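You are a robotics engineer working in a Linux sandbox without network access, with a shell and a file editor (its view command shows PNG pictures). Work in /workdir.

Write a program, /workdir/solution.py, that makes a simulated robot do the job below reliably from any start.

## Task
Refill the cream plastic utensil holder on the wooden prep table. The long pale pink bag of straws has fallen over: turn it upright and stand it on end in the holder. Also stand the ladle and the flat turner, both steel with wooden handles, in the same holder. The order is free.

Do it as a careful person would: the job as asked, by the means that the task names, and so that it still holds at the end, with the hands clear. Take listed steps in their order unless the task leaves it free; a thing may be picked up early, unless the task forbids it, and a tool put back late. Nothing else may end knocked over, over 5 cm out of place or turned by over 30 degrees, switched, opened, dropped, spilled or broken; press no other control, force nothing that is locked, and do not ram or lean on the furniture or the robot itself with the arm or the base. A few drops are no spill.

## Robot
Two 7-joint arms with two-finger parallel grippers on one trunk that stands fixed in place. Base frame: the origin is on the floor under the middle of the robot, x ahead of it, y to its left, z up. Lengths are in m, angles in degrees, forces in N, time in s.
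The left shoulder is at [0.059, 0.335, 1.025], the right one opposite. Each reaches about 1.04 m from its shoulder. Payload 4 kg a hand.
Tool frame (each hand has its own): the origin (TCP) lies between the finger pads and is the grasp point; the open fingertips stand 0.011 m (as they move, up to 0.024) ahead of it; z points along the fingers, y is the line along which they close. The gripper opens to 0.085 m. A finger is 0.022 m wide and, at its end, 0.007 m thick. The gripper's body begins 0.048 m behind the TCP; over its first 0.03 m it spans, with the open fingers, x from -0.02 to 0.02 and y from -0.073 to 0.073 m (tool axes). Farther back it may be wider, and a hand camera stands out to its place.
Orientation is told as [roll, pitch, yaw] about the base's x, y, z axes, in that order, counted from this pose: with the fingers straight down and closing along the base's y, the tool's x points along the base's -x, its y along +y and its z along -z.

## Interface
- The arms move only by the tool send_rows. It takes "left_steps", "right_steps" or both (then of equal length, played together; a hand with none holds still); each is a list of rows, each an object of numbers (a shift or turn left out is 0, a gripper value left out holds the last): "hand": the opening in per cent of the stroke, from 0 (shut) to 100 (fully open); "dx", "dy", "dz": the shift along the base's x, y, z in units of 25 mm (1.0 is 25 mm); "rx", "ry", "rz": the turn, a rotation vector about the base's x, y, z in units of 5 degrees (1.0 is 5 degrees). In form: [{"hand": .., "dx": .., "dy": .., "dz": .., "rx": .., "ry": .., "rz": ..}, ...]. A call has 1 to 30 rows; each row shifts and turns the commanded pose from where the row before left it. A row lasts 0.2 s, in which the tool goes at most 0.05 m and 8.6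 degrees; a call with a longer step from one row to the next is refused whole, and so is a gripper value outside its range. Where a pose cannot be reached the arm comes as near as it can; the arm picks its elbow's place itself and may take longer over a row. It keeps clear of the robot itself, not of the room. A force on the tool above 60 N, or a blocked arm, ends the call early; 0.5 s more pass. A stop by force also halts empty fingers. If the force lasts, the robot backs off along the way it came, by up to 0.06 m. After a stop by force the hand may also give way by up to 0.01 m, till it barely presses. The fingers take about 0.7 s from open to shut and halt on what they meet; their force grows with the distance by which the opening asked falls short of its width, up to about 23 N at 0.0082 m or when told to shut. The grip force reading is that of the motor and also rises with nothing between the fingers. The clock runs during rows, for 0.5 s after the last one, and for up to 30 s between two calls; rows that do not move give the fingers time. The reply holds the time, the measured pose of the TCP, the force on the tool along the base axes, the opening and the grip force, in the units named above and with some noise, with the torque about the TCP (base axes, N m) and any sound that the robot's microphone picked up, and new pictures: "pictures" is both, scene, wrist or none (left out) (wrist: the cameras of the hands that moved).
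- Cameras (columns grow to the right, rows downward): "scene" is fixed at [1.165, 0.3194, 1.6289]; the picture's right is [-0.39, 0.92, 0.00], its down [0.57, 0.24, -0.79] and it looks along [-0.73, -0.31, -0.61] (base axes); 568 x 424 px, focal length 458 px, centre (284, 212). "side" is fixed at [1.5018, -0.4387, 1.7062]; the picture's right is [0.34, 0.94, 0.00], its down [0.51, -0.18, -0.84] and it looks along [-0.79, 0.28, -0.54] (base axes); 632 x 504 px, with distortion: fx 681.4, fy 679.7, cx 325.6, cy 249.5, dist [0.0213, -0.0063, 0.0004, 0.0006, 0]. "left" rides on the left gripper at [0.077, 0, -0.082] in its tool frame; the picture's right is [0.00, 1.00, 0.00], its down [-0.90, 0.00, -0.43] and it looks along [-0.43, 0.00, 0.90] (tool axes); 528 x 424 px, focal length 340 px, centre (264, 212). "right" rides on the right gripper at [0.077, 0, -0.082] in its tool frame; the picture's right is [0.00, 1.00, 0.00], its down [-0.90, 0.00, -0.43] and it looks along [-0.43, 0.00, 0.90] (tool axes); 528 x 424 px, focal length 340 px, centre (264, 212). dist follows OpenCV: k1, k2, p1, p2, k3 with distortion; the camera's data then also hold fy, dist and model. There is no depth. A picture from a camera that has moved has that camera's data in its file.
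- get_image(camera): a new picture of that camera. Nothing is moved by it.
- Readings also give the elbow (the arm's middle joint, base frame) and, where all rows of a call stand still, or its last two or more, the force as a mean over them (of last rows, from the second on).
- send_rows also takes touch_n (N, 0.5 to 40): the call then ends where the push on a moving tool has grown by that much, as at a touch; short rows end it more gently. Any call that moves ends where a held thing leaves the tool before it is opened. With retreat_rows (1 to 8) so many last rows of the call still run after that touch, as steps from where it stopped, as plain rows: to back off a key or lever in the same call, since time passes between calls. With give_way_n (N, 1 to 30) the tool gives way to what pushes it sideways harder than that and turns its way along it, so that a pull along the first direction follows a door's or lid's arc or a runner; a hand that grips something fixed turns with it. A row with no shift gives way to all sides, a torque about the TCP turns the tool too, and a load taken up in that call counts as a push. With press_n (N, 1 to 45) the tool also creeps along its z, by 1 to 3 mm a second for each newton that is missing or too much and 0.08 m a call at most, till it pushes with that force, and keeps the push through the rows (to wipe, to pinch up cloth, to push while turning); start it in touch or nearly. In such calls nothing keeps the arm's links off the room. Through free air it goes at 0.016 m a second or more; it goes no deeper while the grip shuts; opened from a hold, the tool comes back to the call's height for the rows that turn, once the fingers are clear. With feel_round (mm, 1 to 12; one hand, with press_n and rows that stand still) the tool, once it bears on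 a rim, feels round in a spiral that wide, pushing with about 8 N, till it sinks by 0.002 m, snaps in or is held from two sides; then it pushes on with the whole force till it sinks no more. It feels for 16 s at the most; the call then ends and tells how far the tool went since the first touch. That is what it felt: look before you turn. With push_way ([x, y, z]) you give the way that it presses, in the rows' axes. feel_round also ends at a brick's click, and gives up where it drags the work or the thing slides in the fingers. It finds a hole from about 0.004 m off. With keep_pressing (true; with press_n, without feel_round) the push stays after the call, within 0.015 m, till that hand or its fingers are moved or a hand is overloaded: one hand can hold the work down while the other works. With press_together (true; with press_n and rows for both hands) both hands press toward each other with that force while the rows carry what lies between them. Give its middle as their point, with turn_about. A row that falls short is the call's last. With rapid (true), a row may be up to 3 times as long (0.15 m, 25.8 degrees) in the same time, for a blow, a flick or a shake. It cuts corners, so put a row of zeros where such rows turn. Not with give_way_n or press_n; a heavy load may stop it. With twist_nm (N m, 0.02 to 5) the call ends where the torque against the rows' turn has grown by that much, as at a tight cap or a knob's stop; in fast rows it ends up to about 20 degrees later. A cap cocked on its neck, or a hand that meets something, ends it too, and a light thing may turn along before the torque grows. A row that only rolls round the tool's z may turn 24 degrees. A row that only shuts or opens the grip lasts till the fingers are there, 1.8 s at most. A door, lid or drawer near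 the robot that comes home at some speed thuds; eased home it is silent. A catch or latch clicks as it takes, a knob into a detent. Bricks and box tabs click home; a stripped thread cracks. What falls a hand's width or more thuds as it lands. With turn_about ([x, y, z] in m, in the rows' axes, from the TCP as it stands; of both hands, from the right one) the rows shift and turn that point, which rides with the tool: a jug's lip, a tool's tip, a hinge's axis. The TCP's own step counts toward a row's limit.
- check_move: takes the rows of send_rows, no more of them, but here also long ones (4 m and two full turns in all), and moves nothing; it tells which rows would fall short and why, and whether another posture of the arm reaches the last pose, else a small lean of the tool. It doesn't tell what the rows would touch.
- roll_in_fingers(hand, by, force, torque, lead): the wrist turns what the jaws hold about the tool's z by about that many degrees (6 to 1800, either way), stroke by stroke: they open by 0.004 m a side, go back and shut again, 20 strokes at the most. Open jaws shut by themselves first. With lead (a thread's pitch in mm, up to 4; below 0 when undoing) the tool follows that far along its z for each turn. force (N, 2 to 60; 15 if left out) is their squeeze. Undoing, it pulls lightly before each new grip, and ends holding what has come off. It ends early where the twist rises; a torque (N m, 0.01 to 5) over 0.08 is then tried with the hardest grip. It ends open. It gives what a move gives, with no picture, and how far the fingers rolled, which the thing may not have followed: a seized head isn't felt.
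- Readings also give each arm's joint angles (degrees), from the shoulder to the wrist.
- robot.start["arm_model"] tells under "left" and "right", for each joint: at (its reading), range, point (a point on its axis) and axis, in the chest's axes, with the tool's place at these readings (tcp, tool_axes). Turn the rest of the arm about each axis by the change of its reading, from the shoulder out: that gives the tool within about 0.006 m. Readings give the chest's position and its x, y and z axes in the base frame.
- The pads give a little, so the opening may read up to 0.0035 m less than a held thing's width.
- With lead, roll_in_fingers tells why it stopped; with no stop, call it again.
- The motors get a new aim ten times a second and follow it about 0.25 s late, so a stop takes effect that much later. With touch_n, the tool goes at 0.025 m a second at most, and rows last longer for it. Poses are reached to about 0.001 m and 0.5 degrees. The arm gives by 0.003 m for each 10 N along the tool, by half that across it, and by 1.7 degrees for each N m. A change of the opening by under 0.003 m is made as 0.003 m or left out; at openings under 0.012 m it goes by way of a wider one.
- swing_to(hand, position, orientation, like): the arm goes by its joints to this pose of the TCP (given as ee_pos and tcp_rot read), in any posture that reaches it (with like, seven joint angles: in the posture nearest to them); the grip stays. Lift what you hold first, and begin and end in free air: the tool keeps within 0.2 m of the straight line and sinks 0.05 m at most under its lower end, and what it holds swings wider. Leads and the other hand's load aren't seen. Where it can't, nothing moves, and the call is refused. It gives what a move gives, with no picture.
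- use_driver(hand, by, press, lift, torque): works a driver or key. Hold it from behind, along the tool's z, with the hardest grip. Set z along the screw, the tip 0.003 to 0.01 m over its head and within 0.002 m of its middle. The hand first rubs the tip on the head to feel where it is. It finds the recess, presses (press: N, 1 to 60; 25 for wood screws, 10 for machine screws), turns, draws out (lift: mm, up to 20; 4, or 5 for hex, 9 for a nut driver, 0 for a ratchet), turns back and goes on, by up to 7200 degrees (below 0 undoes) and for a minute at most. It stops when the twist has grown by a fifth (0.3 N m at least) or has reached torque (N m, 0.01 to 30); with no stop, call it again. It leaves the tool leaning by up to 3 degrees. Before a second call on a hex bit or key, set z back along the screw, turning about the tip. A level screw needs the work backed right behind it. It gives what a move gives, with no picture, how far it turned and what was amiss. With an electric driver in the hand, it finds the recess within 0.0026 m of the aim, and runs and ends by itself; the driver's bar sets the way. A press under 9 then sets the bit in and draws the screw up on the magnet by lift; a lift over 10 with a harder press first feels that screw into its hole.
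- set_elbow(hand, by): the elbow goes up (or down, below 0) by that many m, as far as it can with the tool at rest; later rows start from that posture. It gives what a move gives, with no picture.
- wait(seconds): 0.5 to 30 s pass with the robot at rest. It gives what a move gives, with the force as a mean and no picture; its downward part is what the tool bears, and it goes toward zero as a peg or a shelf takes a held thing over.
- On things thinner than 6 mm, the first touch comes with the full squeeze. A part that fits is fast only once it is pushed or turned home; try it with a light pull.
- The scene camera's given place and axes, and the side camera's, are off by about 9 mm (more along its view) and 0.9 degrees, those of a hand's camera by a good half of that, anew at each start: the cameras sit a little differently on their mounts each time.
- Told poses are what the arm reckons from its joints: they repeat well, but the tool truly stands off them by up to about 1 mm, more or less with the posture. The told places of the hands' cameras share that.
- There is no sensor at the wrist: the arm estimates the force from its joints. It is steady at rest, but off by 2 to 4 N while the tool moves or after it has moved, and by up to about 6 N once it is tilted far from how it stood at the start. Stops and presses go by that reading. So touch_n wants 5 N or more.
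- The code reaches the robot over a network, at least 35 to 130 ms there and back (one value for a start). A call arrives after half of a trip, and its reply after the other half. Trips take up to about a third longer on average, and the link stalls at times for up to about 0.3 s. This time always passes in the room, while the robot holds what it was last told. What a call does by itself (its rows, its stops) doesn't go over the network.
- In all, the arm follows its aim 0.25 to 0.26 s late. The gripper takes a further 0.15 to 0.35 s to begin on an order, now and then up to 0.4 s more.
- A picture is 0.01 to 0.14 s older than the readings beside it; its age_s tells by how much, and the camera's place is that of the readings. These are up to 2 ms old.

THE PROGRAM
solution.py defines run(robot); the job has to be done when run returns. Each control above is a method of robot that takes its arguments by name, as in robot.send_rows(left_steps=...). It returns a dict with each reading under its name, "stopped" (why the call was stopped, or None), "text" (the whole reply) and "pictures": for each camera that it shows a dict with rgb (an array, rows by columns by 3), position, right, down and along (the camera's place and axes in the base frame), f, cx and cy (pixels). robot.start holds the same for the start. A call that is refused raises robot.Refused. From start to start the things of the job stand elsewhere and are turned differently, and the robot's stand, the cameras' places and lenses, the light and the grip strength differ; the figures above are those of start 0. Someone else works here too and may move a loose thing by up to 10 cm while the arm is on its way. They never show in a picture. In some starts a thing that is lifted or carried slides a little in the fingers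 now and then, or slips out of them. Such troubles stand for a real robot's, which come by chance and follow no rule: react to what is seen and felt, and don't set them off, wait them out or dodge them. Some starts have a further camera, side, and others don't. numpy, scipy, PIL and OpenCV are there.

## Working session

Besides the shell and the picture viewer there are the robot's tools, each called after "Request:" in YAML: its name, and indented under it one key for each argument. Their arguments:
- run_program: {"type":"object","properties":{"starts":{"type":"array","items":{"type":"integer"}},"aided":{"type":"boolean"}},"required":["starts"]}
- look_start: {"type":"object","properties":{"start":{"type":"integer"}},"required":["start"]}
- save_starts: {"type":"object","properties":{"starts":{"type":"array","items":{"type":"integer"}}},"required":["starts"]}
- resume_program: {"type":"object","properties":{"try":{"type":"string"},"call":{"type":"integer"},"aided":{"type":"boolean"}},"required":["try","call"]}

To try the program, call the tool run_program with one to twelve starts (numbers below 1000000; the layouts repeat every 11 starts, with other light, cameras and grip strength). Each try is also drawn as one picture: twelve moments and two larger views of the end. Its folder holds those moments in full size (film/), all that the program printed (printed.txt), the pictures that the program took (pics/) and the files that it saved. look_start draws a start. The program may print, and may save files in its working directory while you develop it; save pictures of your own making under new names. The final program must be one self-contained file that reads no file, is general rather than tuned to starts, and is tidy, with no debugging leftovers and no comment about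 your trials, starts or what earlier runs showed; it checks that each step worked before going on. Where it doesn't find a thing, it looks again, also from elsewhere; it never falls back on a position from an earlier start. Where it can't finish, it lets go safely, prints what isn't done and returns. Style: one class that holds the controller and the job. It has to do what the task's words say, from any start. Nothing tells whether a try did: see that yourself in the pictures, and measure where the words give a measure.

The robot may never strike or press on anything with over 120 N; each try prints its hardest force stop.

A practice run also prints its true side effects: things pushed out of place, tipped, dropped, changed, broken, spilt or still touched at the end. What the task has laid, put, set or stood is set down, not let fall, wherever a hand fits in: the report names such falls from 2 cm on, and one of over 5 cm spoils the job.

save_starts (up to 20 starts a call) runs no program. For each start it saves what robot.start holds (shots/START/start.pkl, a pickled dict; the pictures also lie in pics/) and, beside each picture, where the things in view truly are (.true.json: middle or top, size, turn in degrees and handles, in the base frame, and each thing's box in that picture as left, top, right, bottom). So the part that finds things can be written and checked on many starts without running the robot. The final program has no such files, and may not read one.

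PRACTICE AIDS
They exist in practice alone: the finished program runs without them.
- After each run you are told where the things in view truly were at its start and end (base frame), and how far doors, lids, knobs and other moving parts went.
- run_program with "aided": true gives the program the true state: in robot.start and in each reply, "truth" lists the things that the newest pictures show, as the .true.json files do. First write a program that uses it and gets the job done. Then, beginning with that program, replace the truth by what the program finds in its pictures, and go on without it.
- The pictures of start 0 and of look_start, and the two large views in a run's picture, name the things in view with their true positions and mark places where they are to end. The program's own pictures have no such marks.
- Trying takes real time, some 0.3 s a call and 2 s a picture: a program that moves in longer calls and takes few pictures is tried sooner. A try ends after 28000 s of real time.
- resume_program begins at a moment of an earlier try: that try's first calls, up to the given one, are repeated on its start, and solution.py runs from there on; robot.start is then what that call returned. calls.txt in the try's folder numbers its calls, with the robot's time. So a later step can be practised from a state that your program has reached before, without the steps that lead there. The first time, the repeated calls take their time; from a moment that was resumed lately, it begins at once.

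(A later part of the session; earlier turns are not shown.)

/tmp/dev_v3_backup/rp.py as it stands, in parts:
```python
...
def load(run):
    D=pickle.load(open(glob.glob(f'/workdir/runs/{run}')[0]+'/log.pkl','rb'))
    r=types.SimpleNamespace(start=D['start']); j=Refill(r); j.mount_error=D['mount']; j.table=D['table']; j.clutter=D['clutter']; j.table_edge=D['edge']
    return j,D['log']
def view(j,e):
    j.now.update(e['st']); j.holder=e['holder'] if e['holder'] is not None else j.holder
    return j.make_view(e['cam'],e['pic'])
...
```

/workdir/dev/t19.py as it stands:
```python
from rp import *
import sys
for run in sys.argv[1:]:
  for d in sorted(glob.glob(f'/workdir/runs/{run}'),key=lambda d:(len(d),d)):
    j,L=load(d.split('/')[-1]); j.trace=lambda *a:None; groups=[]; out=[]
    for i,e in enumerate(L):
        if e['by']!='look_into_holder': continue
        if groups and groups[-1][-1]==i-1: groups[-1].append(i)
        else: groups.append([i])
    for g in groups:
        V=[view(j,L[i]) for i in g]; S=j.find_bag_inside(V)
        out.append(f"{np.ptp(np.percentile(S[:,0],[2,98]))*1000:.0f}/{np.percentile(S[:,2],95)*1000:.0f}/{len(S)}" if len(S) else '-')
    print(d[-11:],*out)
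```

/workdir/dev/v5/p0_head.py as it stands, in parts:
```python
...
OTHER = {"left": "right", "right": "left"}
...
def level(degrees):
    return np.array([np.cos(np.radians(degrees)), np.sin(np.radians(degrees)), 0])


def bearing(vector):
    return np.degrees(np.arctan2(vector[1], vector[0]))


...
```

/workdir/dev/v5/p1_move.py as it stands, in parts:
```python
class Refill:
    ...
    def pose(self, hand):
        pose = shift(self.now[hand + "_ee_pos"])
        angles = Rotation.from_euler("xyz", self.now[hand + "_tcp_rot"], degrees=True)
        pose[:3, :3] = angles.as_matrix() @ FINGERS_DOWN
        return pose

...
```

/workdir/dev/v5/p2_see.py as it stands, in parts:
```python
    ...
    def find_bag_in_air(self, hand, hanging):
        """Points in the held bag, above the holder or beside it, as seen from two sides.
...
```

```bash
cd /workdir/dev; cat p2_see.py
```

```text
    # ---------------------------------------------------------------- pictures

    def look(self, camera):
        reply = self.robot.get_image(camera=camera)
        self.log.append(dict(cam=camera, pic=reply["pictures"][camera], truth=reply.get("truth"), holder=self.holder, by=__import__("sys")._getframe(1).f_code.co_name, holding=self.holding, st={k: v for k, v in self.now.items() if k not in ("pictures", "text")}))  # DEV
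        return self.make_view(camera, reply["pictures"][camera])

    def make_view(self, camera, picture):
        """A picture with its camera's corrected pose and the maps that the finders use."""
        told = shift(picture["position"])
        told[:3, :3] = np.c_[picture["right"], picture["down"], picture["along"]]
        view = {"camera": camera, "rgb": picture["rgb"], "pose": told @ self.mount_error[camera],
                "f": picture["f"], "centre": np.array([picture["cx"], picture["cy"]]) - 0.5}
        view["clear"] = np.float32(self.hands_in(view) == 0)
        logs = np.log(cv2.GaussianBlur(np.float32(picture["rgb"]), (0, 0), 0.8) + 8)
        light, red, blue = logs[..., 1], logs[..., 0] - logs[..., 1], logs[..., 2] - logs[..., 1]
        view["colour"] = np.dstack([light, 2 * red, 2 * blue])
        view["edges"] = self.edge_tensor(view["colour"])
        lit, blown = (light > np.log(60)) & (red < 0.6), logs[..., 0] > np.log(255)
        wood = lit & ((red > 0.1) | blown) & (red + blue < 0.05) & (blue < -0.15)
        tint = np.median(np.r_[red[wood & ~blown], np.full(2000, WOOD_RED)]) - WOOD_RED
        pink = lit & (red - tint > 0.04) & (blue > -0.13) & (red - tint + blue > 0.06)
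        view["wood"], view["pink"] = np.float32(wood), np.float32(pink)
        view["pale"] = np.float32(pink | (blown & (blue > -0.05)))
        view["grey"] = np.float32(lit * np.clip((0.4 - np.abs(red - blue)) / 0.25, 0, 1))
        darker, redder, bluer = (channel - np.median(channel[wood] if wood.any() else channel)
                                 for channel in (-light, red, blue))
        strange = ((darker > 0.9) | (redder > 0.3) | ((darker > 0.5) & (redder < 0.03))
                   | ((redder < -0.07) & ((darker > 0.15) | (bluer < 0))))
        view["clutter"] = cv2.morphologyEx(np.float32(strange), cv2.MORPH_CLOSE, np.ones((9, 9)))
        return view

    def hands_in(self, view):
        """The mask of what the two hands hide in a view."""
        mask = np.zeros(view["rgb"].shape[:2], np.uint8)
        for hand in HANDS:
            if hand == view["camera"]:
                half, tip = self.opening(hand) / 2, fingertip(self.opening(hand))
                finger = np.r_[box((-0.012, 0.012), (half, half + 0.014), (tip, tip - 0.04)),
                               box((-0.02, 0.02), (half, half + 0.035), (tip - 0.04,)),
                               box((-0.02, 0.02), (0.005, 0.075), (-0.06,))]
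                tool = view["pose"] @ np.linalg.inv(CAMERA_MOUNT @ self.mount_error[hand])
                parts = [place(tool, finger * [1, side, 1]) for side in (1, -1)]
            else:
                parts = [place(self.pose(hand), box(*span.T)) for span in gripper_boxes(self.opening(hand))]
            for part in parts:
                mask |= silhouette(view, part)
        return cv2.dilate(mask, np.ones((9, 9)))

    @staticmethod
    def edge_tensor(colour):
        """The products (xx, xy, yy) of the colour gradients, summed over the channels."""
        across = cv2.Sobel(colour, cv2.CV_32F, 1, 0, scale=1 / 8)
        down = cv2.Sobel(colour, cv2.CV_32F, 0, 1, scale=1 / 8)
        return np.dstack([(across ** 2).sum(2), (across * down).sum(2), (down ** 2).sum(2)])

    def calibrate(self, hand, views):
        """Find how the camera sits on its mount from features that several views share."""
        sift, features = cv2.SIFT_create(contrastThreshold=0.015), []
        for view in views:
            mask = cv2.erode(np.uint8(view["clear"]), np.ones((31, 31)))
            spots, codes = sift.detectAndCompute(cv2.cvtColor(view["rgb"], cv2.COLOR_RGB2GRAY), mask)
            rays = (np.array([spot.pt for spot in spots]) - view["centre"]) / view["f"]
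            features.append((np.c_[rays, np.ones(len(rays))], codes))
        matches = [(i, j, features[i][0][best.queryIdx], features[j][0][best.trainIdx])
                   for i, j in itertools.combinations(range(len(views)), 2)
                   for best, second in cv2.BFMatcher().knnMatch(features[i][1], features[j][1], k=2)
                   if best.distance < 0.75 * second.distance]
        first, second, rays_first, rays_second = map(np.array, zip(*matches))
        poses = np.array([view["pose"] for view in views])

        def error_pose(values):
            pose = shift(values[:3])
            pose[:3, :3] = Rotation.from_rotvec(values[3:]).as_matrix()
            return pose

        def misses(values):
            true = poses @ error_pose(values)
            one = np.einsum("nij,nj->ni", true[first, :3, :3], rays_first)
            other = np.einsum("nij,nj->ni", true[second, :3, :3], rays_second)
            baseline = true[second, :3, 3] - true[first, :3, 3]
            normals = np.c_[np.cross(baseline, one), np.cross(baseline, other)]
            return views[0]["f"] * (normals[:, :3] * other).sum(1) / np.linalg.norm(normals, axis=1)

        values = np.zeros(6)
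        for pixels in (5, 2, 0.7, 0.4):
            keep = np.abs(misses(values)) < 5 * pixels
            values = optimize.least_squares(lambda v: np.r_[misses(v)[keep], 50 * v], values,
                                            loss="cauchy", f_scale=pixels, x_scale=0.01).x
        camera = CAMERA_MOUNT @ error_pose(values)
        camera = shift(self.camera_advance(hand, views, camera) * Z) @ camera
        self.mount_error[hand] = between(CAMERA_MOUNT, camera)
        for view in views:
            view["pose"] = view["pose"] @ self.mount_error[hand]

    def camera_advance(self, hand, views, camera):
        """How much nearer to the fingertips a camera sits than its pose on the hand says.

        The fingers are what stays dark in all the views, and the gap between them is known.
        """
        column, row = np.int32(project(dict(views[0], pose=camera), FINGER_GAP))
        dark = np.max([view["rgb"][row - 25:row + 25, :, 1] for view in views], 0).min(0) < 70
        pixels = max(1, dark[column:].argmax() + dark[:column][::-1].argmax())
        expected = (FINGER_GAP - camera[:3, 3]) @ camera[:3, 2]
        advance = (expected - views[0]["f"] * self.opening(hand) / pixels) / camera[2, 2]
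        self.trace("advance", hand, advance * 1000)  # DEV
        return advance if abs(advance) < 0.012 else 0

    def align_scene_camera(self):
        """Shift the fixed camera so that it sees the holder where the hand cameras found it."""
        view = self.look("scene")
        right, down = view["pose"][:3, :2].T
        starts = [shift(a * right + b * down) @ self.holder
                  for a, b in itertools.product(np.linspace(-0.03, 0.03, 7), repeat=2)]
        support, seen = self.best_fit([view], "holder", starts, lambda _: self.shifts(right, down))
        offset = view["pose"][:3, :3].T @ (self.holder[:3, 3] - seen[:3, 3])
        self.trace("scene", support, offset)  # DEV
        self.mount_error["scene"] = self.mount_error["scene"] @ shift(offset)

    @staticmethod
    def without(view, parts):
        """The view with some convex parts masked."""
        hidden = np.zeros(view["clear"].shape, np.uint8)
        for part in parts:
            hidden |= silhouette(view, part)
        return dict(view, clear=view["clear"] * (cv2.dilate(hidden, np.ones((5, 5))) == 0))

    def without_holder(self, view):
        return self.without(view, [place(self.holder, PARTS["holder"][0])])

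    def in_sight(self, view, points):
        """Which of the points are outside the holder, or to be seen through its mouth."""
        local = place(np.linalg.inv(self.holder), points)
        rays = between(self.holder, view["pose"])[:3, 3] - local
        at_rim = local + rays * (RIM - local[..., 2:]) / np.maximum(rays[..., 2:], 1e-3)
        within = (np.abs(local) < [*OUTER, RIM]).all(-1)
        return ~within | (np.abs(at_rim[..., :2]) < INNER - 0.002).all(-1)

    def from_above(self, views, height, read):
        """The mean of what read(view, pixels) gives over a level plane, and the views per cell."""
        cells = self.cells + (self.table + height) * Z
        total, count = 0, 0
        for view in views:
            pixels = project(view, cells)
            seen = cv2.erode(np.float32(sample(view["clear"], pixels) > 0.99), np.ones((3, 3)))
            total = total + np.atleast_3d(read(view, pixels)) * seen[..., None]
            count = count + seen
        return total / np.maximum(count, 1)[..., None], count

    def sweep(self, views, height, edges, tones, yaws):
        """The best few places (spot, yaw) for a flat pattern of edges and grey or coloured spots.

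        edges holds (x, y, bearing of the edge) and tones (x, y, weight of greyness).
        """
        def read(view, pixels):
            xx, xy, yy = cv2.split(self.edge_tensor(sample(view["colour"], pixels)))
            strength = xx + yy + 0.03 ** 2
            return np.dstack([(xx - yy) / strength, 2 * xy / strength, sample(view["grey"], pixels)])

        maps = cv2.split(cv2.GaussianBlur(self.from_above(views, height, read)[0], (0, 0), 0.7))
        half = int(np.hypot(*np.r_[edges, tones][:, :2].T).max() / CELL) + 2
        best = np.full(maps[0].shape, -np.inf)
        best_yaw = np.zeros_like(best)
        for yaw in yaws:
            doubled = np.radians(2 * (edges[:, 2] + yaw))
            layers = ((edges, np.cos(doubled) / len(edges)), (edges, -np.sin(doubled) / len(edges)),
                      (tones, tones[:, 2]))
            score = 0
            for image, (spots, weights) in zip(maps, layers):
                kernel = np.zeros((2 * half + 1, 2 * half + 1), np.float32)
                index = np.rint(spots[:, :2] @ turn(Z, yaw)[:2, :2].T / CELL).astype(int) + half
                np.add.at(kernel, tuple(index.T), weights)
                score = score + cv2.filter2D(image, -1, kernel, borderType=cv2.BORDER_CONSTANT)
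            best_yaw[score > best] = yaw
            best = np.maximum(best, score)
        peaks = np.argwhere(best == ndimage.maximum_filter(best, 9))
        peaks = peaks[np.argsort(-best[tuple(peaks.T)])[:5]]
        return [(self.cells[i, j] + self.table * Z, best_yaw[i, j]) for i, j in peaks]

    @staticmethod
    def outline(view, name, pose):
        """Points along the outline of each part of a thing, their image normals and their parts."""
        points, normals, owners = [], [], []
        for index, part in enumerate(PARTS[name]):
            corners = place(pose, part)
            corners = corners[cv2.convexHull(project(view, corners), returnPoints=False)[:, 0]]
            loop = np.r_[corners, corners[:1]]
            run = np.r_[0, np.cumsum(np.linalg.norm(np.diff(loop, axis=0), axis=1))]
            stops = np.arange(0.002, run[-1] * (ahead_of(view, loop).min() > 0), 0.005)
            points.append(np.column_stack([np.interp(stops, run, axis) for axis in loop.T]))
            along = np.diff(project(view, loop), axis=0)[np.searchsorted(run, stops) - 1]
            normals.append(unit(along[:, ::-1] * [1, -1] + 1e-9))
            owners.append(np.full(len(stops), index))
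        return np.concatenate(points), np.concatenate(normals), np.concatenate(owners)

    def fit_edges(self, views, name, pose, twists, reaches):
        """Pull a thing's outline onto the pictures' edges, moving it only by the given twists.

        A twist is (shift, rotation, point turned about). Returns the pose and, for each part, how
        many points of its outline lie on an edge and how many are visible.
        """
        for reach in reaches:
            offsets = np.arange(-reach, reach + 0.1, 0.5)
            found = [np.empty((0, 3 + len(twists)))]
            for view in views:
                points, normals, owners = self.outline(view, name, pose)
                if not len(points):
                    continue
                pixels = project(view, points)
                probes = pixels[:, None] + offsets[:, None] * normals[:, None]
                nx, ny = normals.T
                tensor = sample(view["edges"], probes)
                across = (tensor * np.c_[nx * nx, 2 * nx * ny, ny * ny][:, None]).sum(2)
                edge = np.sqrt(np.maximum(2 * across - tensor[..., 0] - tensor[..., 2], 0))
                crest = (edge > np.roll(edge, 1, 1)) & (edge >= np.roll(edge, -1, 1))
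                crest[:, [0, -1]] = False
                merit = crest * edge / (edge + 0.03) * np.exp(-(offsets / reach) ** 2)
                best = merit.argmax(1)
                strength = (crest * edge)[np.arange(len(best)), best]
                slopes = [((project(view, points + 1e-3 * (move + np.cross(spin, points - about)))
                            - pixels) * normals).sum(1) * 1e3 for move, spin, about in twists]
                seen = sample(view["clear"], probes).min(1) > 0.99
                if name != "holder":
                    deep = np.abs(place(np.linalg.inv(self.holder), points)) < [*OUTER, RIM / 2]
                    seen &= self.in_sight(view, points) & ~deep.all(1)
                found.append(np.column_stack([offsets[best], strength, owners, *slopes])[seen])
            found = np.concatenate(found)
            miss, strength, owners, slopes = *found[:, :3].T, found[:, 3:]
            steps = np.zeros(len(twists))
            for _ in range(5):
                left = miss - slopes @ steps
                weight = strength ** 2 / (strength ** 2 + 0.02 ** 2) / (1 + (4 * left / reach) ** 2)
                steps = np.linalg.solve(slopes.T * weight @ slopes + 1e3 * np.eye(len(twists)),
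                                        slopes.T * weight @ miss)
            for step, (move, spin, about) in zip(steps, twists):
                motion = turn(spin, np.degrees(step), about) if spin.any() else shift(step * move)
                pose = motion @ pose
        hit = (np.abs(left) < 1.3) & (strength > 0.012)
        return pose, np.array([(hit[owners == part].sum(), (owners == part).sum())
                               for part in range(len(PARTS[name]))])

    def best_fit(self, views, name, starts, twists, credit=lambda pose: 1):
        """The best fit from any of the starting poses: how well the edges bear it out, and its pose."""
        def fitted(pose, reaches):
            pose, counts = self.fit_edges(views, name, pose, twists(pose), reaches)
            hits, seen = counts[counts[:, 1] >= min(12, counts[:, 1].max())].T
            shares = hits / np.maximum(seen, 20)
            return min(shares.mean(), 1.5 * shares.min(), hits.sum() / 40) * credit(pose), pose

        if len(starts) > 6:
            rough = sorted((fitted(pose, (8, 4, 2)) for pose in starts), key=lambda fit: -fit[0])
            starts = [pose for _, pose in rough[:6]]
        return max((fitted(pose, (10, 6, 4, 3, 2, 2)) for pose in starts), key=lambda fit: fit[0])

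    @staticmethod
    def shifts(*ways):
        return [(way, 0 * way, 0 * way) for way in ways]

    def flat_twists(self, pose):
        """The ways in which a thing can move on the table."""
        return self.shifts(X, Y) + [(0 * Z, Z, place(pose, 0.15 * Z))]

    def free_twists(self, pose):
        """All the ways in which a thing can move."""
        return self.shifts(X, Y, Z) + [(0 * Z, axis, place(pose, 0.15 * Z)) for axis in (X, Y, Z)]

    def pink_points(self, views, points):
        """Those of a grid of points that two views or more show as pink, and none as anything else."""
        points, pink, seen = points.reshape(len(points), -1, 3), 0, 0
        for view in views:
            pixels = project(view, points)
            clear = (sample(view["clear"], pixels) > 0.99) & self.in_sight(view, points)
            pink, seen = pink + clear * (sample(view["pink"], pixels) > 0.5), seen + clear
        return points[(pink == seen) & (pink >= 2)]

    # ---------------------------------------------------------------- finding things

    def find_holder(self, views):
        """Update the holder's pose, unless few views merely bear it out. Returns how far it has moved."""
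        def credit(pose):
            return 1 if old is None else 1 - min(0.5, 4 * np.linalg.norm((pose - old)[:3, 3])) / len(views) ** 0.5

        old = self.holder
        support, pose = (0, None) if old is None else self.best_fit(views, "holder", [old], self.flat_twists)
        if support < 0.7:
            a, b = (OUTER + INNER) / 2
            edges = np.array([(x, y, 0) for x in np.linspace(-0.065, 0.065, 27) for y in (-b, b)]
                             + [(x, y, 90) for y in np.linspace(-0.04, 0.04, 17) for x in (-a, a)])
            tones = np.array([(x, y, 0.3 / len(edges)) for x, y, _ in edges])
            starts = [frame(spot, Z, level(yaw))
                      for spot, yaw in self.sweep(views, RIM, edges, tones, range(0, 180, 5))]
            support, pose = max((support, pose), self.best_fit(views, "holder", starts, self.flat_twists, credit),
                                key=lambda fit: fit[0])
        self.trace("holder", support, pose[:3, 3], bearing(pose[:3, 0]))  # DEV
        if support < 0.4:
            raise RuntimeError("the holder is not to be seen")
        if old is not None and pose[:3, 0] @ old[:3, 0] < 0:
            pose = pose @ turn(Z, 180)
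        moved = np.inf if old is None else apart(old, pose)
        if len(views) > 2 or moved > MOVED:
            self.holder = pose
        return moved

    def find_table(self, views):
        """Measure the table's height under the holder, and its outline."""
        self.holder = self.fit_edges(views, "holder", self.holder, self.shifts(X, Y, Z), (6, 3, 2))[0]
        self.table = self.holder[2, 3]
        wood, count = self.from_above(map(self.without_holder, views), 0,
                                      lambda view, pixels: sample(view["wood"], pixels))
        top = self.cells[ndimage.binary_opening((wood[..., 0] > 0.7) & (count > 1), iterations=8)]
        corners = cv2.boxPoints(cv2.minAreaRect(np.float32(top[:, :2])))
        self.table_edge = spatial.ConvexHull(corners).equations
        self.trace("table", self.table)  # DEV

    def over_table(self, points, margin):
        return (points[..., :2] @ self.table_edge[:, :2].T + self.table_edge[:, 2]).max(-1) < -margin

    def utensil_fits(self, views, height):
        """Fits (support, pose, name) to whatever looks like a handle and shaft at a given height."""
        wood, shaft = np.linspace(0.005, 0.095, 19), np.linspace(-0.11, -0.005, 22)
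        edges = np.array([(x, y, 0) for x in wood for y in (-0.009, 0.009)]
                         + [(x, y, 0) for x in shaft for y in (-0.004, 0.004)])
        tones = np.array([(x, 0, 1 / 44) for x in shaft] + [(x, 0, -1 / 76) for x in wood]
                         + [(x, y, -1 / 176) for x in shaft for y in (-0.012, 0.012)])
        places = self.sweep(views, height, edges, tones, range(0, 360, 4))
        for (spot, yaw), (name, face) in itertools.product(places, LYING_FACES):
            pose = frame(spot + (height - 0.001) * Z, level(yaw), face * Z)
            pose = pose @ shift((HANDLE_LENGTH - LENGTH[name]) * Z)
            if face < 0:
                pose = pose @ turn(Y, 4.8, LENGTH[name] * Z)
            support, pose = self.best_fit(views, name, [pose], self.flat_twists)
            yield support, pose, name
            if 0.15 < support < 0.8:
                support, pose = self.best_fit(views, name, [pose], self.free_twists)
                if place(pose, SURFACE[name])[:, 2].min() > self.table - 0.005:
                    yield support - 0.08, pose, name

    def find_utensils(self, views, wanted):
        """The poses of the utensils that lie on the table, or on something low, by name."""
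        views, fits, found = [self.without_holder(view) for view in views], [], {}
        for height in (0.005, 0.017, 0.03):
            if set(wanted) <= set(found):
                break
            fits, found = fits + list(self.utensil_fits(views, height)), {}
            for support, pose, name in sorted(fits, key=lambda fit: -fit[0]):
                taken = any(np.linalg.norm((pose - other)[:3, 3]) < 0.04 for other in found.values())
                if support > 0.55 and name not in found and not taken:
                    found[name] = pose
                    self.trace(name, support, pose[2, 0], place(pose, LENGTH[name] / 2 * Z), bearing(-pose[:3, 2]))  # DEV
        return found

    def find_bag(self, views, guess=None):
        """The pose of the bag lying on the table, or None. Its empty, paler end is the top.

        With a guess, a part of the bag will do, and the guess stands in for a top that is hidden.
        """
        def read(view, pixels):
            pale = sample(view["pale"], pixels)
            pinkness = sample(view["colour"], pixels)[..., 1:].sum(2).clip(0)
            return np.dstack([pale, pale * (0.03 + pinkness)])

        maps, count = self.from_above([self.without_holder(view) for view in views], 0.018, read)
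        mask = ndimage.binary_closing((maps[..., 0] > 0.5) & self.over_table(self.cells, 0))
        labels = ndimage.label(ndimage.binary_opening(mask, iterations=2))[0]
        shortest = 0.14 if guess is None else 0.06
        for label in np.argsort(-np.bincount(labels.ravel())[1:])[:5] + 1:
            spots = self.cells[labels == label] + (self.table + 0.015) * Z
            along = np.linalg.svd(spots - spots.mean(0), full_matrices=False)[2][0]
            run = spots @ along
            low, high = np.percentile(run, [0.5, 99.5])
            fuller = np.average(run, weights=maps[labels == label][:, 1]) - (low + high) / 2
            if shortest < high - low < 0.23 and 0.025 < len(spots) * CELL ** 2 / (high - low) < 0.08:
                if (-fuller if guess is None else along @ guess[:3, 2]) < 0:
                    along, run, high = -along, -run, -low
                top = spots[run > high - 0.04].mean(0)
                top += (high + 0.012 - top @ along) * along
                around_top = np.linalg.norm((self.cells - top)[..., :2], axis=2) < 0.012
                if guess is not None and not count[around_top].all():
                    top += ((place(guess, LENGTH["bag"] * Z) - top) @ along) * along
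                self.trace("bag", np.ptp(run), fuller, top - 0.095 * along, bearing(along))  # DEV
                return frame(top - LENGTH["bag"] * along, along, Z)
        return None

    def find_clutter(self, views):
        """Points that fill the other things on the table: what the views do not see through."""
        spots = self.cells[::4, ::4].reshape(-1, 3)
        spots = spots[self.over_table(spots, 0.01)]
        points = spots[:, None] + (self.table + np.arange(0.01, 0.26, 0.02))[:, None] * Z
        hits, seen = 0, 0
        for view in map(self.without_holder, views):
            known = sum(silhouette(view, place(pose, part))
                        for name, pose in self.lying.items() for part in PARTS[name])
            clutter = view["clutter"] * (cv2.dilate(np.uint8(known + 0 * view["clear"]), np.ones((9, 9))) == 0)
            pixels = project(view, points)
            clear = sample(view["clear"], pixels) > 0.99
            hits, seen = hits + clear * (sample(clutter, pixels) > 0.5), seen + clear
        solid = (seen > 0) & (hits >= 0.75 * seen)
        solid &= (np.cumsum(~solid, axis=1) <= 3) & (solid & (seen >= 3)).any(1)[:, None]
        return points[np.cumsum(solid[:, ::-1], axis=1)[:, ::-1] > 0]

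    def find_in_hand(self, views, name, hand, grip):
        """How a utensil sits in the fingers now: it may have slid or swung between the pads."""
        tool = self.pose(hand)
        pads, hinge = place(tool, 0.018 * Z), tool[:3, 1]

        def twists(pose):
            return self.shifts(pose[:3, 0], pose[:3, 2]) + [(0 * Z, hinge, pads)]

        def credit(pose):
            return 1 - min(0.25, 5 * apart(tool @ grip, pose))

        support, pose = self.best_fit(views, name, [tool @ grip], twists)
        if support < 0.65:
            starts = [turn(hinge, angle, pads) @ tool @ grip @ shift(slide * Z)
                      for angle in range(-45, 46, 3) for slide in np.linspace(-0.03, 0.06, 7)]
            support, pose = max((support, pose), self.best_fit(views, name, starts, twists, credit),
                                key=lambda fit: fit[0])
        self.trace("in hand", name, support, between(tool @ grip, pose)[:3, 3], np.degrees(difference(tool @ grip, pose)[1] @ hinge))  # DEV
        return between(tool, pose) if support > 0.35 else None

    def find_bag_in_air(self, hand, hanging):
        """Points in the held bag, above the holder or beside it, as seen from two sides.

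        A bag that is hanging freely stays near the hand's middle plane, so where the arm hides it
        from the fixed camera, the idle hand's view counts for two.
        """
        tool, cube = self.pose(hand), box(*[(-0.045, 0.045)] * 3)
        arm = self.skeleton(hand, self.joints(hand)[None])[0]
        links = [np.r_[arm[i] + cube, arm[i + 1] + cube] for i in range(3)]
        weight, width = (2, 0.05) if hanging else (1, 0.16)
        views = weight * [self.look(OTHER[hand])] + [self.without(self.look("scene"), links)]
        grid = np.mgrid[-width:width + 0.001:0.005, -0.16:0.16:0.005, -0.25:0.05:0.005]
        grid = place(frame(tool[:3, 3], Z, tool[:3, 1]), grid.transpose(1, 2, 3, 0))
        points = self.pink_points(views, grid)
        inside = np.abs(place(np.linalg.inv(self.holder), points)) < [*OUTER, RIM + 0.005]
        return points[~inside.all(1)]

    def find_bag_inside(self, views):
        """Points in the holder's frame that fill the bag, as far as the views show it in there."""
        stems = [place(self.holder @ pose, part) for name, pose in self.inside.items()
                 for part in PARTS[name][:2]]
        grid = np.mgrid[-0.068:0.069:0.004, -0.044:0.045:0.004, 0.03:0.2:0.006].transpose(1, 2, 3, 0)
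        points = self.pink_points([self.without(view, stems) for view in views], place(self.holder, grid))
        return place(np.linalg.inv(self.holder), points)

    def find_utensil_inside(self, views, name):
        """A utensil's pose in the holder's frame if the views show it standing there, else None."""
        def twists(pose):
            top = place(pose, (LENGTH[name] - 0.04) * Z)
            return self.shifts(X, Y) + [(0 * Z, axis, top) for axis in (X, Y, pose[:3, 2])]

        def credit(pose):
            spots = place(pose, np.outer(LENGTH[name] - np.linspace(0.03, 0.095, 14), Z))[None]
            wood = [sample(view["wood"], pixels := project(view, spots))[
                (sample(view["clear"], pixels) > 0.99) & self.in_sight(view, spots)] for view in views]
            share = np.concatenate(wood).sum() / max(14, sum(map(len, wood)))
            return self.is_free(name, between(self.holder, pose)) * min(1, share / 0.9) ** 3

        def fitted(starts):
            support, pose = self.best_fit(views, name, self.holder @ np.array(starts), twists, credit)
            return support, between(self.holder, pose)

        support, pose = fitted([self.inside[name]]) if name in self.inside else (-1, None)
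        if support < 0.6:
            rim = SURFACE["holder"][SURFACE["holder"][:, 2] > RIM - 0.001][::2] * [0.88, 0.82, 1]
            feet = [np.array([x, y, FLOOR]) for x in (-0.035, 0, 0.035) for y in (-0.018, 0.018)]
            starts = [frame(foot, spot - foot, spot / [3, 1, np.inf]) for spot in rim for foot in feet]
            support, pose = max((support, pose), fitted(starts), key=lambda fit: fit[0])
        self.trace(name, "in holder", support, pose[:3, 3], pose[:3, 2])  # DEV
        return pose if support > 0.45 else None

    def is_free(self, name, pose):
        """Whether a utensil's pose is in the holder, and not that of the other one seen in there."""
        spot = place(pose, 0.25 * Z)
        return (np.abs(pose[:2, 3]) < INNER + 0.01).all() and all(
            np.linalg.norm(place(self.inside[other], 0.25 * Z) - spot) > 0.008
            for other in self.standing if other not in (name, "bag"))
```

```bash
cd /workdir/dev; python3 show.py 030_start34 | sed -n 1,20p; sed -n 50,66p ../runs/030_start34/calls.txt | cut -c1-100; cat ../runs/030_start39/trace.txt | sed -n 8,34p | cut -c1-200
```

```text
10 17 scene align_sce
11 43 right look_agai
12 44 right look_agai
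13 46 left watch_hol
14 46 right look_agai
15 59 left aim
16 59 right aim
17 59 left find_bag_
18 59 scene find_bag_
19 64 left find_bag_
20 64 scene find_bag_
31 99 right look_into
32 102 right look_into
33 105 right look_into
44 137 right look_into
45 140 right look_into
46 142 right look_into
57 182 right look_into
58 184 right look_into
59 187 right look_into
50 64.0 s send_rows
51 64.0 s get_image
52 64.2 s get_image
53 65.7 s send_rows
54 71.5 s send_rows
55 72.7 s send_rows
56 72.9 s check_move
57 75.8 s send_rows
58 76.0 s check_move
59 78.8 s send_rows
60 78.9 s get_image
61 79.0 s get_image
62 81.4 s send_rows
63 81.5 s get_image
64 81.7 s get_image
65 84.7 s send_rows
66 84.8 s get_image
17 bag 0.185 0.009 [ 0.575 -0.312  0.794] 79.465
17 == bag real 72.14
39 watch [0.222 0.133 1.191] [ 0.679 -0.183 -0.711] -0.785
39 way right 1.188 (0.021, 8, 1) heading 113.194 [0.029 0.    0.018]
42   moved right [ 0.59  -0.236  1.058] [24. 35. 21. 57. -4. 92. 73.] 0.085
42 bag 0.195 0.007 [ 0.575 -0.311  0.794] 79.24
43   moved right [ 0.589 -0.235  0.928] [26. 40. 21. 74. -6. 71. 72.] 0.085
43 bag 0.205 0.006 [ 0.575 -0.311  0.794] 79.116
45   moved right [ 0.589 -0.234  0.854] [26. 44. 21. 80. -8. 61. 74.] 0.085
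45 holder 0.787 [0.534 0.049 0.779] 112.627
45 bag 0.197 0.009 [ 0.576 -0.309  0.794] 79.161
48   felt right [ 0.589 -0.236  0.808] [0. 0. 0.] [1.9, 1.3, 1.7]
51   grip right 0 0.002 20.1
53   moved right [ 0.589 -0.235  1.058] [24. 35. 21. 57. -4. 92. 73.] 0.002
57   moved right [0.526 0.062 1.211] [ 18.  42.  -0.  32. -48. 104.  82.] 0.002
58 holder 0.784 [0.534 0.049 0.779] 112.609
58 hang 808 [ 0.026  0.007 -0.15 ]
63   moved right [0.518 0.08  1.015] [ 34.  43.   8.  53. -28.  85.  87.] 0.002
63 outside 0 0
66   felt right [0.517 0.08  0.969] [ 0.    -0.001 -0.   ] [1.4, 0.2, 0.5]
68   felt right [0.511 0.094 0.968] [ 0.    -0.     0.001] [2.1, -0.1, 0.3]
69   grip right 0.012 0.013 0.1
71   moved right [0.511 0.098 0.973] [ 43.  44.  13.  56. -21.  79.  83.] 0.013
72   grip right 0.035 0.035 0.1
74   moved right [0.51  0.097 1.02 ] [ 43.  43.  12.  49. -20.  86.  80.] 0.035
76   moved right [0.514 0.089 1.097] [ 28.  40.   5.  50. -38.  90.  89.] 0.085
83 holder 0.881 [0.531 0.051 0.779] 113.38
```

```bash
cd /workdir/dev; python3 show.py 030_start34 3 1.0 15 16 18 19 20 20
```

```text
(no output)
```

View /workdir/dev/m.png

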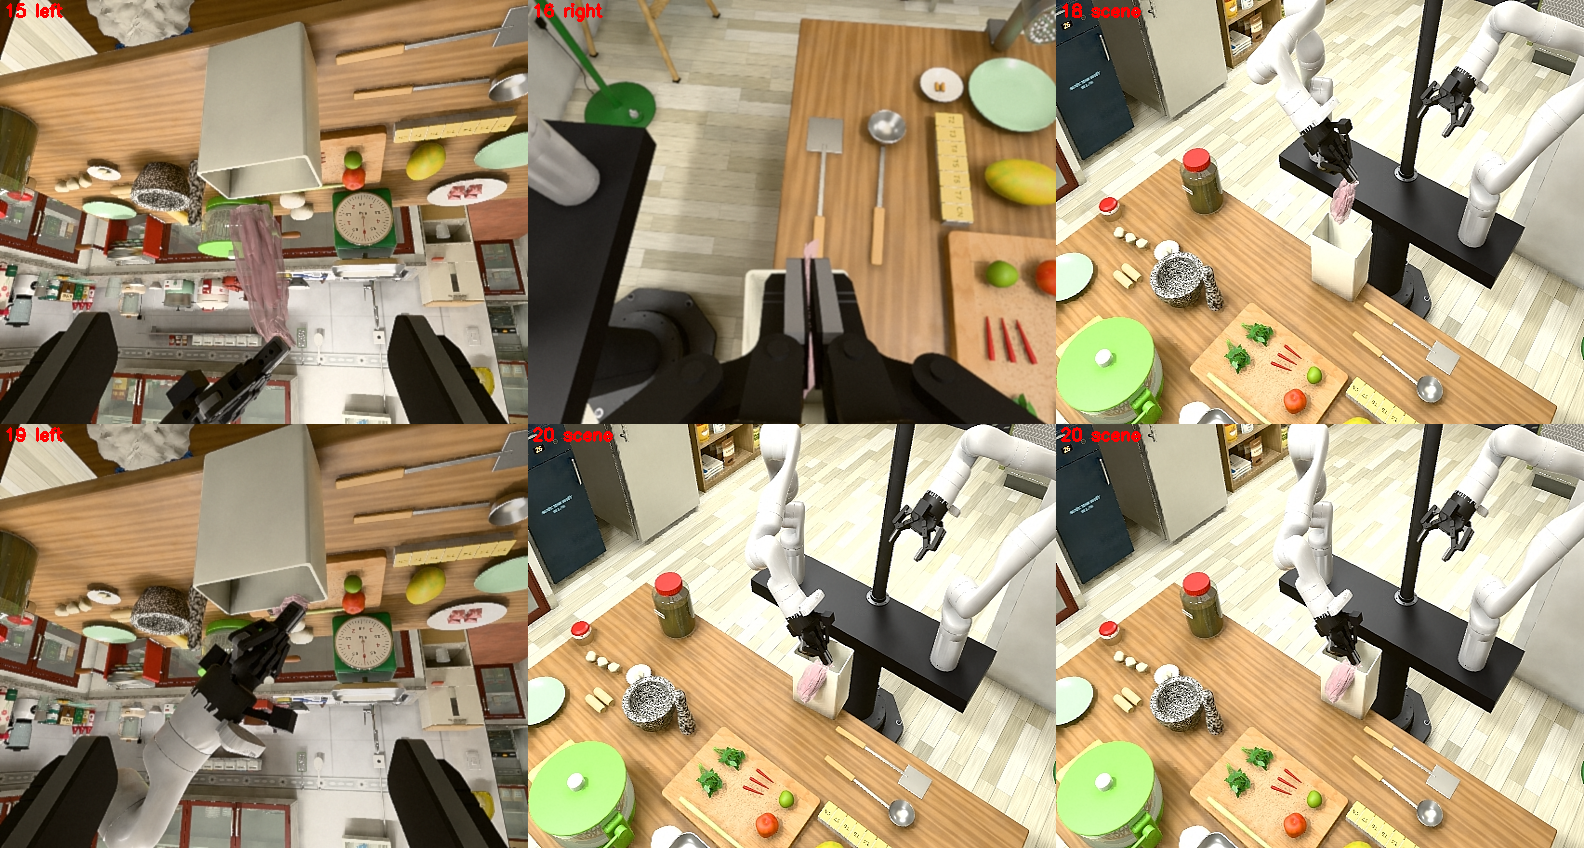

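```bash
cd /workdir/dev; cat t24.py; cat rp.py; cat exp_bag.py; ls ../runs | tr '\n' ' ' | cut -c1-2500
```

```text
"""replay hang measure"""
from rp import *
import sys,re
ims=[]
for run in sys.argv[1:]:
  for d in sorted(glob.glob(f'/workdir/runs/{run}'),key=lambda d:(len(d),d)):
    j,L=load(d.split('/')[-1]); j.trace=lambda *a:None
    old=[l.split(' hang ')[1].strip() for l in open(d+'/trace.txt') if re.match(r'\d+ hang',l)]
    I=[i for i,e in enumerate(L) if e['by'] in('bag_points','find_bag_in_air') and e['cam']!='scene' and L[i-1]['by']=='aim']
    for i,o in zip(I,old):
        hand=OTHER[L[i]['cam']]; view(j,L[i]); j.look=lambda c:view(j,L[i+(c=='scene')])
        P=j.find_bag_in_air(hand,True)-j.pose(hand)[:3,3]; f=P[P[:,2]<-0.125]; T=j.pose(hand)
        print(d[-8:],o,'| new',len(P),len(f),np.median(f,axis=0)@np.c_[level(bearing(T[:3,2])),T[:3,1],Z])
"""replay helpers"""
import pickle,glob,numpy as np,types,build,cv2
G={}; exec(build.source('dev'),G); globals().update({k:v for k,v in G.items() if not k.startswith('__')})
np.set_printoptions(precision=3,suppress=True,linewidth=200)
def load(run):
    D=pickle.load(open(glob.glob(f'/workdir/runs/{run}')[0]+'/log.pkl','rb'))
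    r=types.SimpleNamespace(start=D['start']); j=Refill(r); j.mount_error=D['mount']; j.table=D['table']; j.clutter=D['clutter']; j.table_edge=D['edge']
    return j,D['log']
def view(j,e):
    j.now.update(e['st']); j.holder=e['holder'] if e['holder'] is not None else j.holder
    return j.make_view(e['cam'],e['pic'])
def draw(v,name,pose,im=None,col=(0,255,0),sc=2):
    if im is None:
        im=(v['rgb'][:,:,::-1]*(0.5+0.5*v['clear'][...,None])).astype(np.uint8); im=cv2.resize(im,None,fx=sc,fy=sc,interpolation=cv2.INTER_CUBIC)
    for p in project(v,Refill.outline(v,name,pose)[0]): cv2.circle(im,(int((p[0]+.5)*sc),int((p[1]+.5)*sc)),1,col,-1)
    return im
"""exp_bag.py RUN -> solution.py that runs lower_bag from the moment before aim; prints the call to resume from"""
import sys,build,pickle,re
run=sys.argv[1]
D=pickle.load(open(f'/workdir/runs/{run}/log.pkl','rb')); L=D['log']
i=[k for k,e in enumerate(L) if e['by'] in('bag_points','find_bag_in_air') and e['cam']!='scene'][-2]; e=L[i]; hand='left' if e['cam']=='right' else 'right'
calls=[l.split() for l in open(f'/workdir/runs/{run}/calls.txt') if l.split() and l.split()[0].isdigit()]
c=[int(x[0]) for x in calls if x[3]=='wait' and float(x[1])<=e['st']['clock']+0.2][-1]-1
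st={k:v for k,v in D['start'].items() if k not in('pictures','truth')}
blob=pickle.dumps(dict(start=st,mount=D['mount'],table=D['table'],clutter=D['clutter'],edge=D['edge'],holder=e['holder'],hand=hand,H=([t for x in L for t in x['truth'] or [] if t['name']=='utensil holder']+[dict(centre=e['holder'][:3,3].tolist(),yaw=float(__import__('numpy').degrees(__import__('numpy').arctan2(e['holder'][1,0],e['holder'][0,0]))))])[0]))
src=build.source('dev')+f'''
def dev_run(robot):
    import pickle,builtins,types
    D=pickle.loads({blob!r}); now=dict(robot.start)
    class R:
        start=dict(D['start']); Refused=robot.Refused
        def __getattr__(s,k): return getattr(robot,k)
    j=Refill(R()); j.now.update({{k:v for k,v in now.items()}}); j.mount_error=D['mount']; j.table=D['table']; j.clutter=D['clutter']; j.table_edge=D['edge']; j.holder=D['holder']; hand=D['hand']
    j.trace=lambda *w: builtins.print(*[np.round(x,3) if isinstance(x,(float,np.ndarray)) else x for x in w]) if w[0] in('hang','stopped','short') else None
    slot=min((s for s,_ in j.slots('bag')),key=lambda s:apart(j.pose(hand),raised(j.holder@s@np.linalg.inv(BAG_GRIP)@BAG_ENTRY,ENTRY)))
    F=frame(np.array([*D['H']['centre'][:2],.784]),Z,level(D['H']['yaw']))
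    if F[:3,0]@(j.pose(hand)[:3,2])<0: F=F@turn(Z,180)
    Fi=np.linalg.inv(F); ims=[]
    def see(tag):
        s=robot.get_image(camera='scene'); b=[t for t in s.get('truth') or [] if t['name']=='straw bag']; h=[t for t in s.get('truth') or [] if t['name']=='utensil holder']
        if not b: b=[t for t in (robot.get_image(camera=hand).get('truth') or [])+(robot.get_image(camera=OTHER[hand]).get('truth') or []) or [] if t['name']=='straw bag']
        mm=lambda p:np.rint(1000*place(Fi,np.array(p))).astype(int).tolist()
        builtins.print(tag,'tips',mm(place(j.pose(hand),TIPS)),'tilt',round(np.degrees(np.arccos(min(1,-j.pose(hand)[2,2])))),'op',round(j.opening(hand)*1000),j.joints(hand).round().astype(int),*(['c',mm(b[0]['centre']),'x',min(mm(p)[0] for p in b[0]['corners']),max(mm(p)[0] for p in b[0]['corners']),'top',round(1000*(b[0]['top_z']-.784))] if b else []),*(['H',mm(h[0]['centre'])[:2]] if h else []))
    def wrap(n):
        f=getattr(j,n)
        def g(*a,**k):
            r=f(*a,**k)
            if j.pose(hand)[2,3]<1.01 or j.holding is None: see(n)
            return r
        setattr(j,n,g)
    for n in('move','feel','grip'): wrap(n)
    j.holding=('bag',hand)
    {sys.argv[2] if len(sys.argv)>2 else 'pass'}
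    j.lower_bag(dict(hand=hand,slot=slot,grip=BAG_GRIP)); robot.wait(seconds=1); see('end')
'''
open('/workdir/solution.py','w').write(src); print(run,'call',c)
002_start0 003_start0 004_start0 005_start0 005_start2 005_start4 005_start5 005_start6 005_start9 006_start0 007_start0 008_start0 009_start4 010_start5 010_start7 011_start0 011_start1 011_start10 011_start16 011_start18 011_start2 011_start3 011_start4 011_start6 011_start8 011_start9 014_start2 015_start2 016_start0 016_start1 016_start16 016_start4 016_start6 016_start901 016_start904 016_start905 016_start910 016_start911 016_start917 016_start920 017_start0 017_start1 017_start16 017_start4 017_start6 017_start901 017_start904 017_start905 017_start910 017_start911 017_start917 017_start920 018_start16 019_start16 020_start16 021_start16 022_start0 023_start917 024_start917 025_start0 026_start20 026_start21 026_start22 026_start23 026_start24 026_start25 026_start26 026_start27 026_start28 026_start29 026_start30 026_start31 027_start23 028_start23 029_start23 030_start32 030_start33 030_start34 030_start35 030_start36 030_start37 030_start38 030_start39 030_start40 030_start41 030_start42 030_start43 
```

```bash
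cd /workdir/runs; for d in 026_* 030_*; do echo $d $(grep -m1 " hang " $d/trace.txt | cut -d' ' -f3-) $(grep -m1 "way .* heading" $d/trace.txt | sed 's/.*way \([a-z]*\).*heading \([-0-9]*\).*/\1 \2/'); done; cd ../dev; python3 t19.py '03*' 2>&1 | tail -14
```

```text
026_start20 2812 1117 [-0.002 -0.001 -0.152] right -12
026_start21 2460 494 [-0.014 -0. -0.147] right 107
026_start22 2175 1069 [-0.006 -0.002 -0.158] right 82
026_start23 4411 1517 [-0.008 0.015 -0.15 ] right 95
026_start24 0 0 None right -5
026_start25 3722 1231 [ 0.001 -0.008 -0.152] right 21
026_start26 1065 511 [ 0.009 -0.003 -0.156] right 10
026_start27 1896 748 [-0.004 0.001 -0.16 ] right 40
026_start28 2618 989 [-0.011 0.005 -0.15 ] right 113
026_start29 2553 992 [ 0.009 -0.004 -0.156] right -7
026_start30 2095 773 [-0.023 -0.009 -0.148] right -42
026_start31 right -13
030_start32 797 [-0.015 -0. -0.15 ] right 107
030_start33 582 [ 0.002 -0.009 -0.155] right 81
030_start34 804 [-0.027 -0.019 -0.145] right 95
030_start35 1339 [ 0.005 0.005 -0.15 ] right 156
030_start36 778 [ 0.013 0.001 -0.155] right 21
030_start37 1277 [ 0.001 -0.004 -0.155] right 126
030_start38 1007 [-0.028 -0.002 -0.15 ] right 40
030_start39 808 [ 0.026 0.007 -0.15 ] right 113
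030_start40 757 [-0.001 -0.006 -0.15 ] right -7
030_start41 1167 [-0.013 0.004 -0.145] right -42
030_start42 423 [-0.016 -0.007 -0.15 ] right -13
030_start43 711 [-0.023 0.001 -0.145] right 107
030_start32 76/162/5025 60/156/3452 64/156/3992
030_start33 60/168/4323 68/150/4141 68/156/4126 68/156/4130 68/174/3100
030_start34 - - - - -
030_start35 72/174/5151 56/186/1763 48/186/1843
030_start36 68/174/5127 60/156/3468 56/168/1157
030_start37 60/174/4097 68/174/5159 64/174/4914
030_start38 76/174/5926 68/174/4846 60/174/1891
030_start39 112/150/6024 124/108/4316 120/120/4604 124/156/6399 120/126/3696 100/126/3408
030_start40 68/174/4772 60/174/2160 60/174/4137 56/168/3693 56/168/3702 60/156/3346
030_start41 60/168/4371 72/174/5630 64/162/4394 64/168/4374 64/162/4384 64/174/5092 72/174/5763
030_start42 72/162/4568 64/168/3239 64/162/4120 64/160/3649
030_start43 76/162/5261 60/162/3843 68/156/4070
```

```bash
cd /workdir/dev
cat > t28.py <<'E'
"""true hang (bag centre relative to TCP) against measured, aided runs"""
from rp import *
import sys
for run in sys.argv[1:]:
  for d in sorted(glob.glob(f'/workdir/runs/{run}'),key=lambda d:(len(d),d)):
    try: j,L=load(d.split('/')[-1])
    except Exception as e: continue
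    j.trace=lambda *a:None
    I=[i for i,e in enumerate(L) if e['by'] in('bag_points','find_bag_in_air') and e['cam']!='scene' and L[i-1]['by']=='aim']
    for i in I[:1]:
        hand=OTHER[L[i]['cam']]; v=view(j,L[i]); j.look=lambda c:view(j,L[i+(c=='scene')])
        P=j.find_bag_in_air(hand,True)-j.pose(hand)[:3,3]; f=P[P[:,2]<-0.125]; T=j.pose(hand); B=np.c_[level(bearing(T[:3,2])),T[:3,1],Z]
        b=[t for e in L[i:i+2] for t in e['truth'] or [] if t['name']=='straw bag']
        mm=lambda p:np.rint(1000*np.array(p)).astype(int)
        s=view(j,L[i+1]); a=[bearing(T[:3,3]-x['pose'][:3,3])-bearing(T[:3,2]) for x in(v,s)]
        if b:
            C=(np.array(b[0]['corners'])-T[:3,3])@B
            print(d[-12:],'meas',mm(np.median(f,axis=0)@B) if len(f) else None,'centre',mm((b[0]['centre']-T[:3,3])@B),'box',mm(C.min(0)),mm(C.max(0)),'views',(np.rint(a)+180)%360-180)
E
python3 t28.py '016_*' '017_*' 2>&1 | cut -c1-170; python3 exp_bag.py 030_start39
```

```text
s/016_start0 meas [  13   -2 -150] centre [ 19   4 -93] box [   1  -24 -182] [ 28  39 -53] views [-96. 119.]
s/016_start1 meas [ -14   -5 -150] centre [ -3  -3 -84] box [ -27  -33 -160] [ 13  26 -71] views [-109.    7.]
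s/016_start6 meas [ -26    3 -155] centre [ -5   1 -84] box [ -31  -26 -172] [ 14  29 -43] views [-127.  147.]
/016_start16 meas [ -25  -10 -145] centre [ -3  -3 -81] box [ -41  -33 -166] [32 26 -7] views [-54. 152.]
016_start901 meas [ -19    8 -155] centre [  1   1 -87] box [ -22  -28 -177] [ 18  26 -45] views [-121.  143.]
016_start904 meas [ -25    0 -145] centre [-12   2 -82] box [ -45  -26 -167] [ 12  28 -44] views [-165.   47.]
016_start905 meas [   1  -11 -155] centre [  7  -4 -90] box [ -17  -39 -178] [30 27 -9] views [ -64. -150.]
016_start910 meas [  -8   -5 -150] centre [ -1  -3 -88] box [ -33  -37 -176] [ 33  27 -11] views [-46. 169.]
016_start911 meas [  -7   -4 -150] centre [  3  -3 -89] box [ -27  -35 -176] [ 34  24 -10] views [-58. 178.]
016_start917 meas [  20    0 -160] centre [  20    1 -109] box [ -11  -32 -186] [ 44  26 -56] views [ -53. -157.]
016_start920 meas [   6  -12 -150] centre [ 13  -2 -91] box [  -7  -36 -155] [ 24  27 -90] views [-50. 171.]
s/017_start0 meas [ -11  -11 -150] centre [ -1  -3 -87] box [ -32  -36 -175] [ 29  26 -10] views [-95. 120.]
s/017_start1 meas [ -12    4 -150] centre [ -1   0 -86] box [ -32  -30 -173] [ 31  33 -11] views [-109.    7.]
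s/017_start4 meas [   3    2 -155] centre [   9    1 -100] box [ -27  -22 -177] [ 36  27 -47] views [-55. 147.]
s/017_start6 meas [ -24    2 -155] centre [ -3   2 -87] box [ -31  -26 -176] [ 30  27 -12] views [-127.  147.]
/017_start16 meas [ -28  -13 -145] centre [ -8  -3 -81] box [ -40  -36 -169] [ 16  23 -40] views [-54. 152.]
017_start901 meas [ -16   -4 -155] centre [  3  -5 -87] box [ -22  -42 -174] [ 34  22 -13] views [-121.  143.]
017_start904 meas [ -15   -5 -145] centre [ -6   1 -83] box [ -33  -24 -171] [ 13  30 -42] views [-119.   47.]
017_start905 meas [   8  -17 -155] centre [  9  -7 -90] box [  -4  -45 -176] [ 17  22 -77] views [ -64. -149.]
017_start910 meas [  -9    2 -145] centre [ -3  -1 -83] box [ -32  -31 -171] [30 31 -8] views [-46. 169.]
017_start911 meas [  -4   -4 -150] centre [  4  -3 -89] box [ -17  -36 -165] [ 23  25 -46] views [-58. 178.]
017_start917 meas [  10   12 -155] centre [ 10   4 -96] box [ -12  -27 -183] [ 23  43 -58] views [ -54. -158.]
017_start920 meas [  -9  -18 -150] centre [  3  -6 -90] box [ -30  -45 -176] [ 33  23 -10] views [-50. 171.]
030_start39 call 42
```

Request:
resume_program:
  try: "030_start39"
  call: 42
  aided: true

```text
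start 39: the program ran to its end; ended at 79 s after 29 calls; force stops 0; side effects: none; picture: runs/031_start39/film.png
truly, at the start (base frame, m): ladle middle [0.63, 0.342, 0.793], turned 90.0 degrees; turner middle [0.495, 0.38, 0.784], turned -93.0 degrees; straw bag middle [0.576, -0.31, 0.795], turned 169.0 degrees; utensil holder middle [0.531, 0.051, 0.885], turned -67.0 degrees
truly, at the end (base frame, m): ladle middle [0.63, 0.342, 0.793], turned 90.0 degrees; utensil box top [0.531, 0.051, 0.784], turned -67.0 degrees; turner middle [0.495, 0.38, 0.784], turned -93.0 degrees; straw bag middle [0.531, 0.032, 0.825]; utensil holder middle [0.531, 0.051, 0.885], turned -67.0 degrees; chilli middle [0.77, 0.12, 0.807], turned 90.0 degrees; basil bunch middle [0.79, 0.0, 0.816], turned 100.0 degrees; chilli middle [0.795, 0.12, 0.807], turned 98.0 degrees; lime middle [0.79, 0.21, 0.822], turned 90.0 degrees; chilli middle [0.82, 0.12, 0.807], turned 106.0 degrees; morning pill box sunday lid middle [0.741, 0.31, 0.804], turned to -0.0 degrees (shut 0.0, open 110.0); morning pill box saturday lid middle [0.741, 0.34, 0.804], turned to -0.0 degrees (shut 0.0, open 110.0); stone pestle middle [0.79, -0.165, 0.865], turned 90.0 degrees
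truly, parts that move: morning pill box sunday lid turns from 0 (shut) to 110 (open) degrees: -0 at the start, -0 to -0 on the way, -0 at the end; morning pill box saturday lid turns from 0 (shut) to 110 (open) degrees: -0 at the start, -0 to -0 on the way, -0 at the end; morning pill box friday lid turns from 0 (shut) to 110 (open) degrees: -0 at the start, -0 to -0 on the way, -0 at the end; morning pill box thursday lid turns from 0 (shut) to 110 (open) degrees: -0 at the start, -0 to -0 on the way, -0 at the end; morning pill box wednesday lid turns from 0 (shut) to 110 (open) degrees: -0 at the start, -0 to -0 on the way, -0 at the end; morning pill box tuesday lid turns from 0 (shut) to 110 (open) degrees: -0 at the start, -0 to -0 on the way, -0 at the end
hang 828 [ 0.026  0.007 -0.15 ]
feel tips [42, 2, 163] tilt 23 op 2 [ 34  44   8  59 -30  79  91] c [32, -5, 92] x 19 52 top 181 H [1, 0]
feel tips [58, 2, 164] tilt 23 op 2 [ 35  44   8  59 -30  79  90] c [41, -3, 93] x 27 59 top 182 H [1, 0]
grip tips [57, 2, 164] tilt 23 op 13 [ 35  45   8  59 -30  79  90] c [-16, 7, 41] x -69 65 top 108 H [1, 0]
move tips [57, 0, 166] tilt 12 op 13 [ 43  44  13  56 -21  79  83] c [-16, 7, 41] x -69 65 top 107 H [1, 0]
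grip tips [57, 0, 166] tilt 12 op 35 [ 43  44  13  56 -21  79  83] c [-16, 7, 41] x -69 65 top 107 H [1, 0]
move tips [58, 0, 213] tilt 12 op 35 [ 42  43  12  49 -20  87  80] c [-16, 7, 41] x -69 65 top 107 H [1, 0]
move tips [57, 0, 293] tilt 35 op 85 [ 28  40   5  50 -38  90  89] c [-16, 7, 41] x -69 65 top 107 H [1, 0]
end tips [57, 0, 293] tilt 35 op 85 [ 28  40   5  50 -38  90  89] c [-16, 7, 41] x -69 65 top 107 H [1, 0]
```

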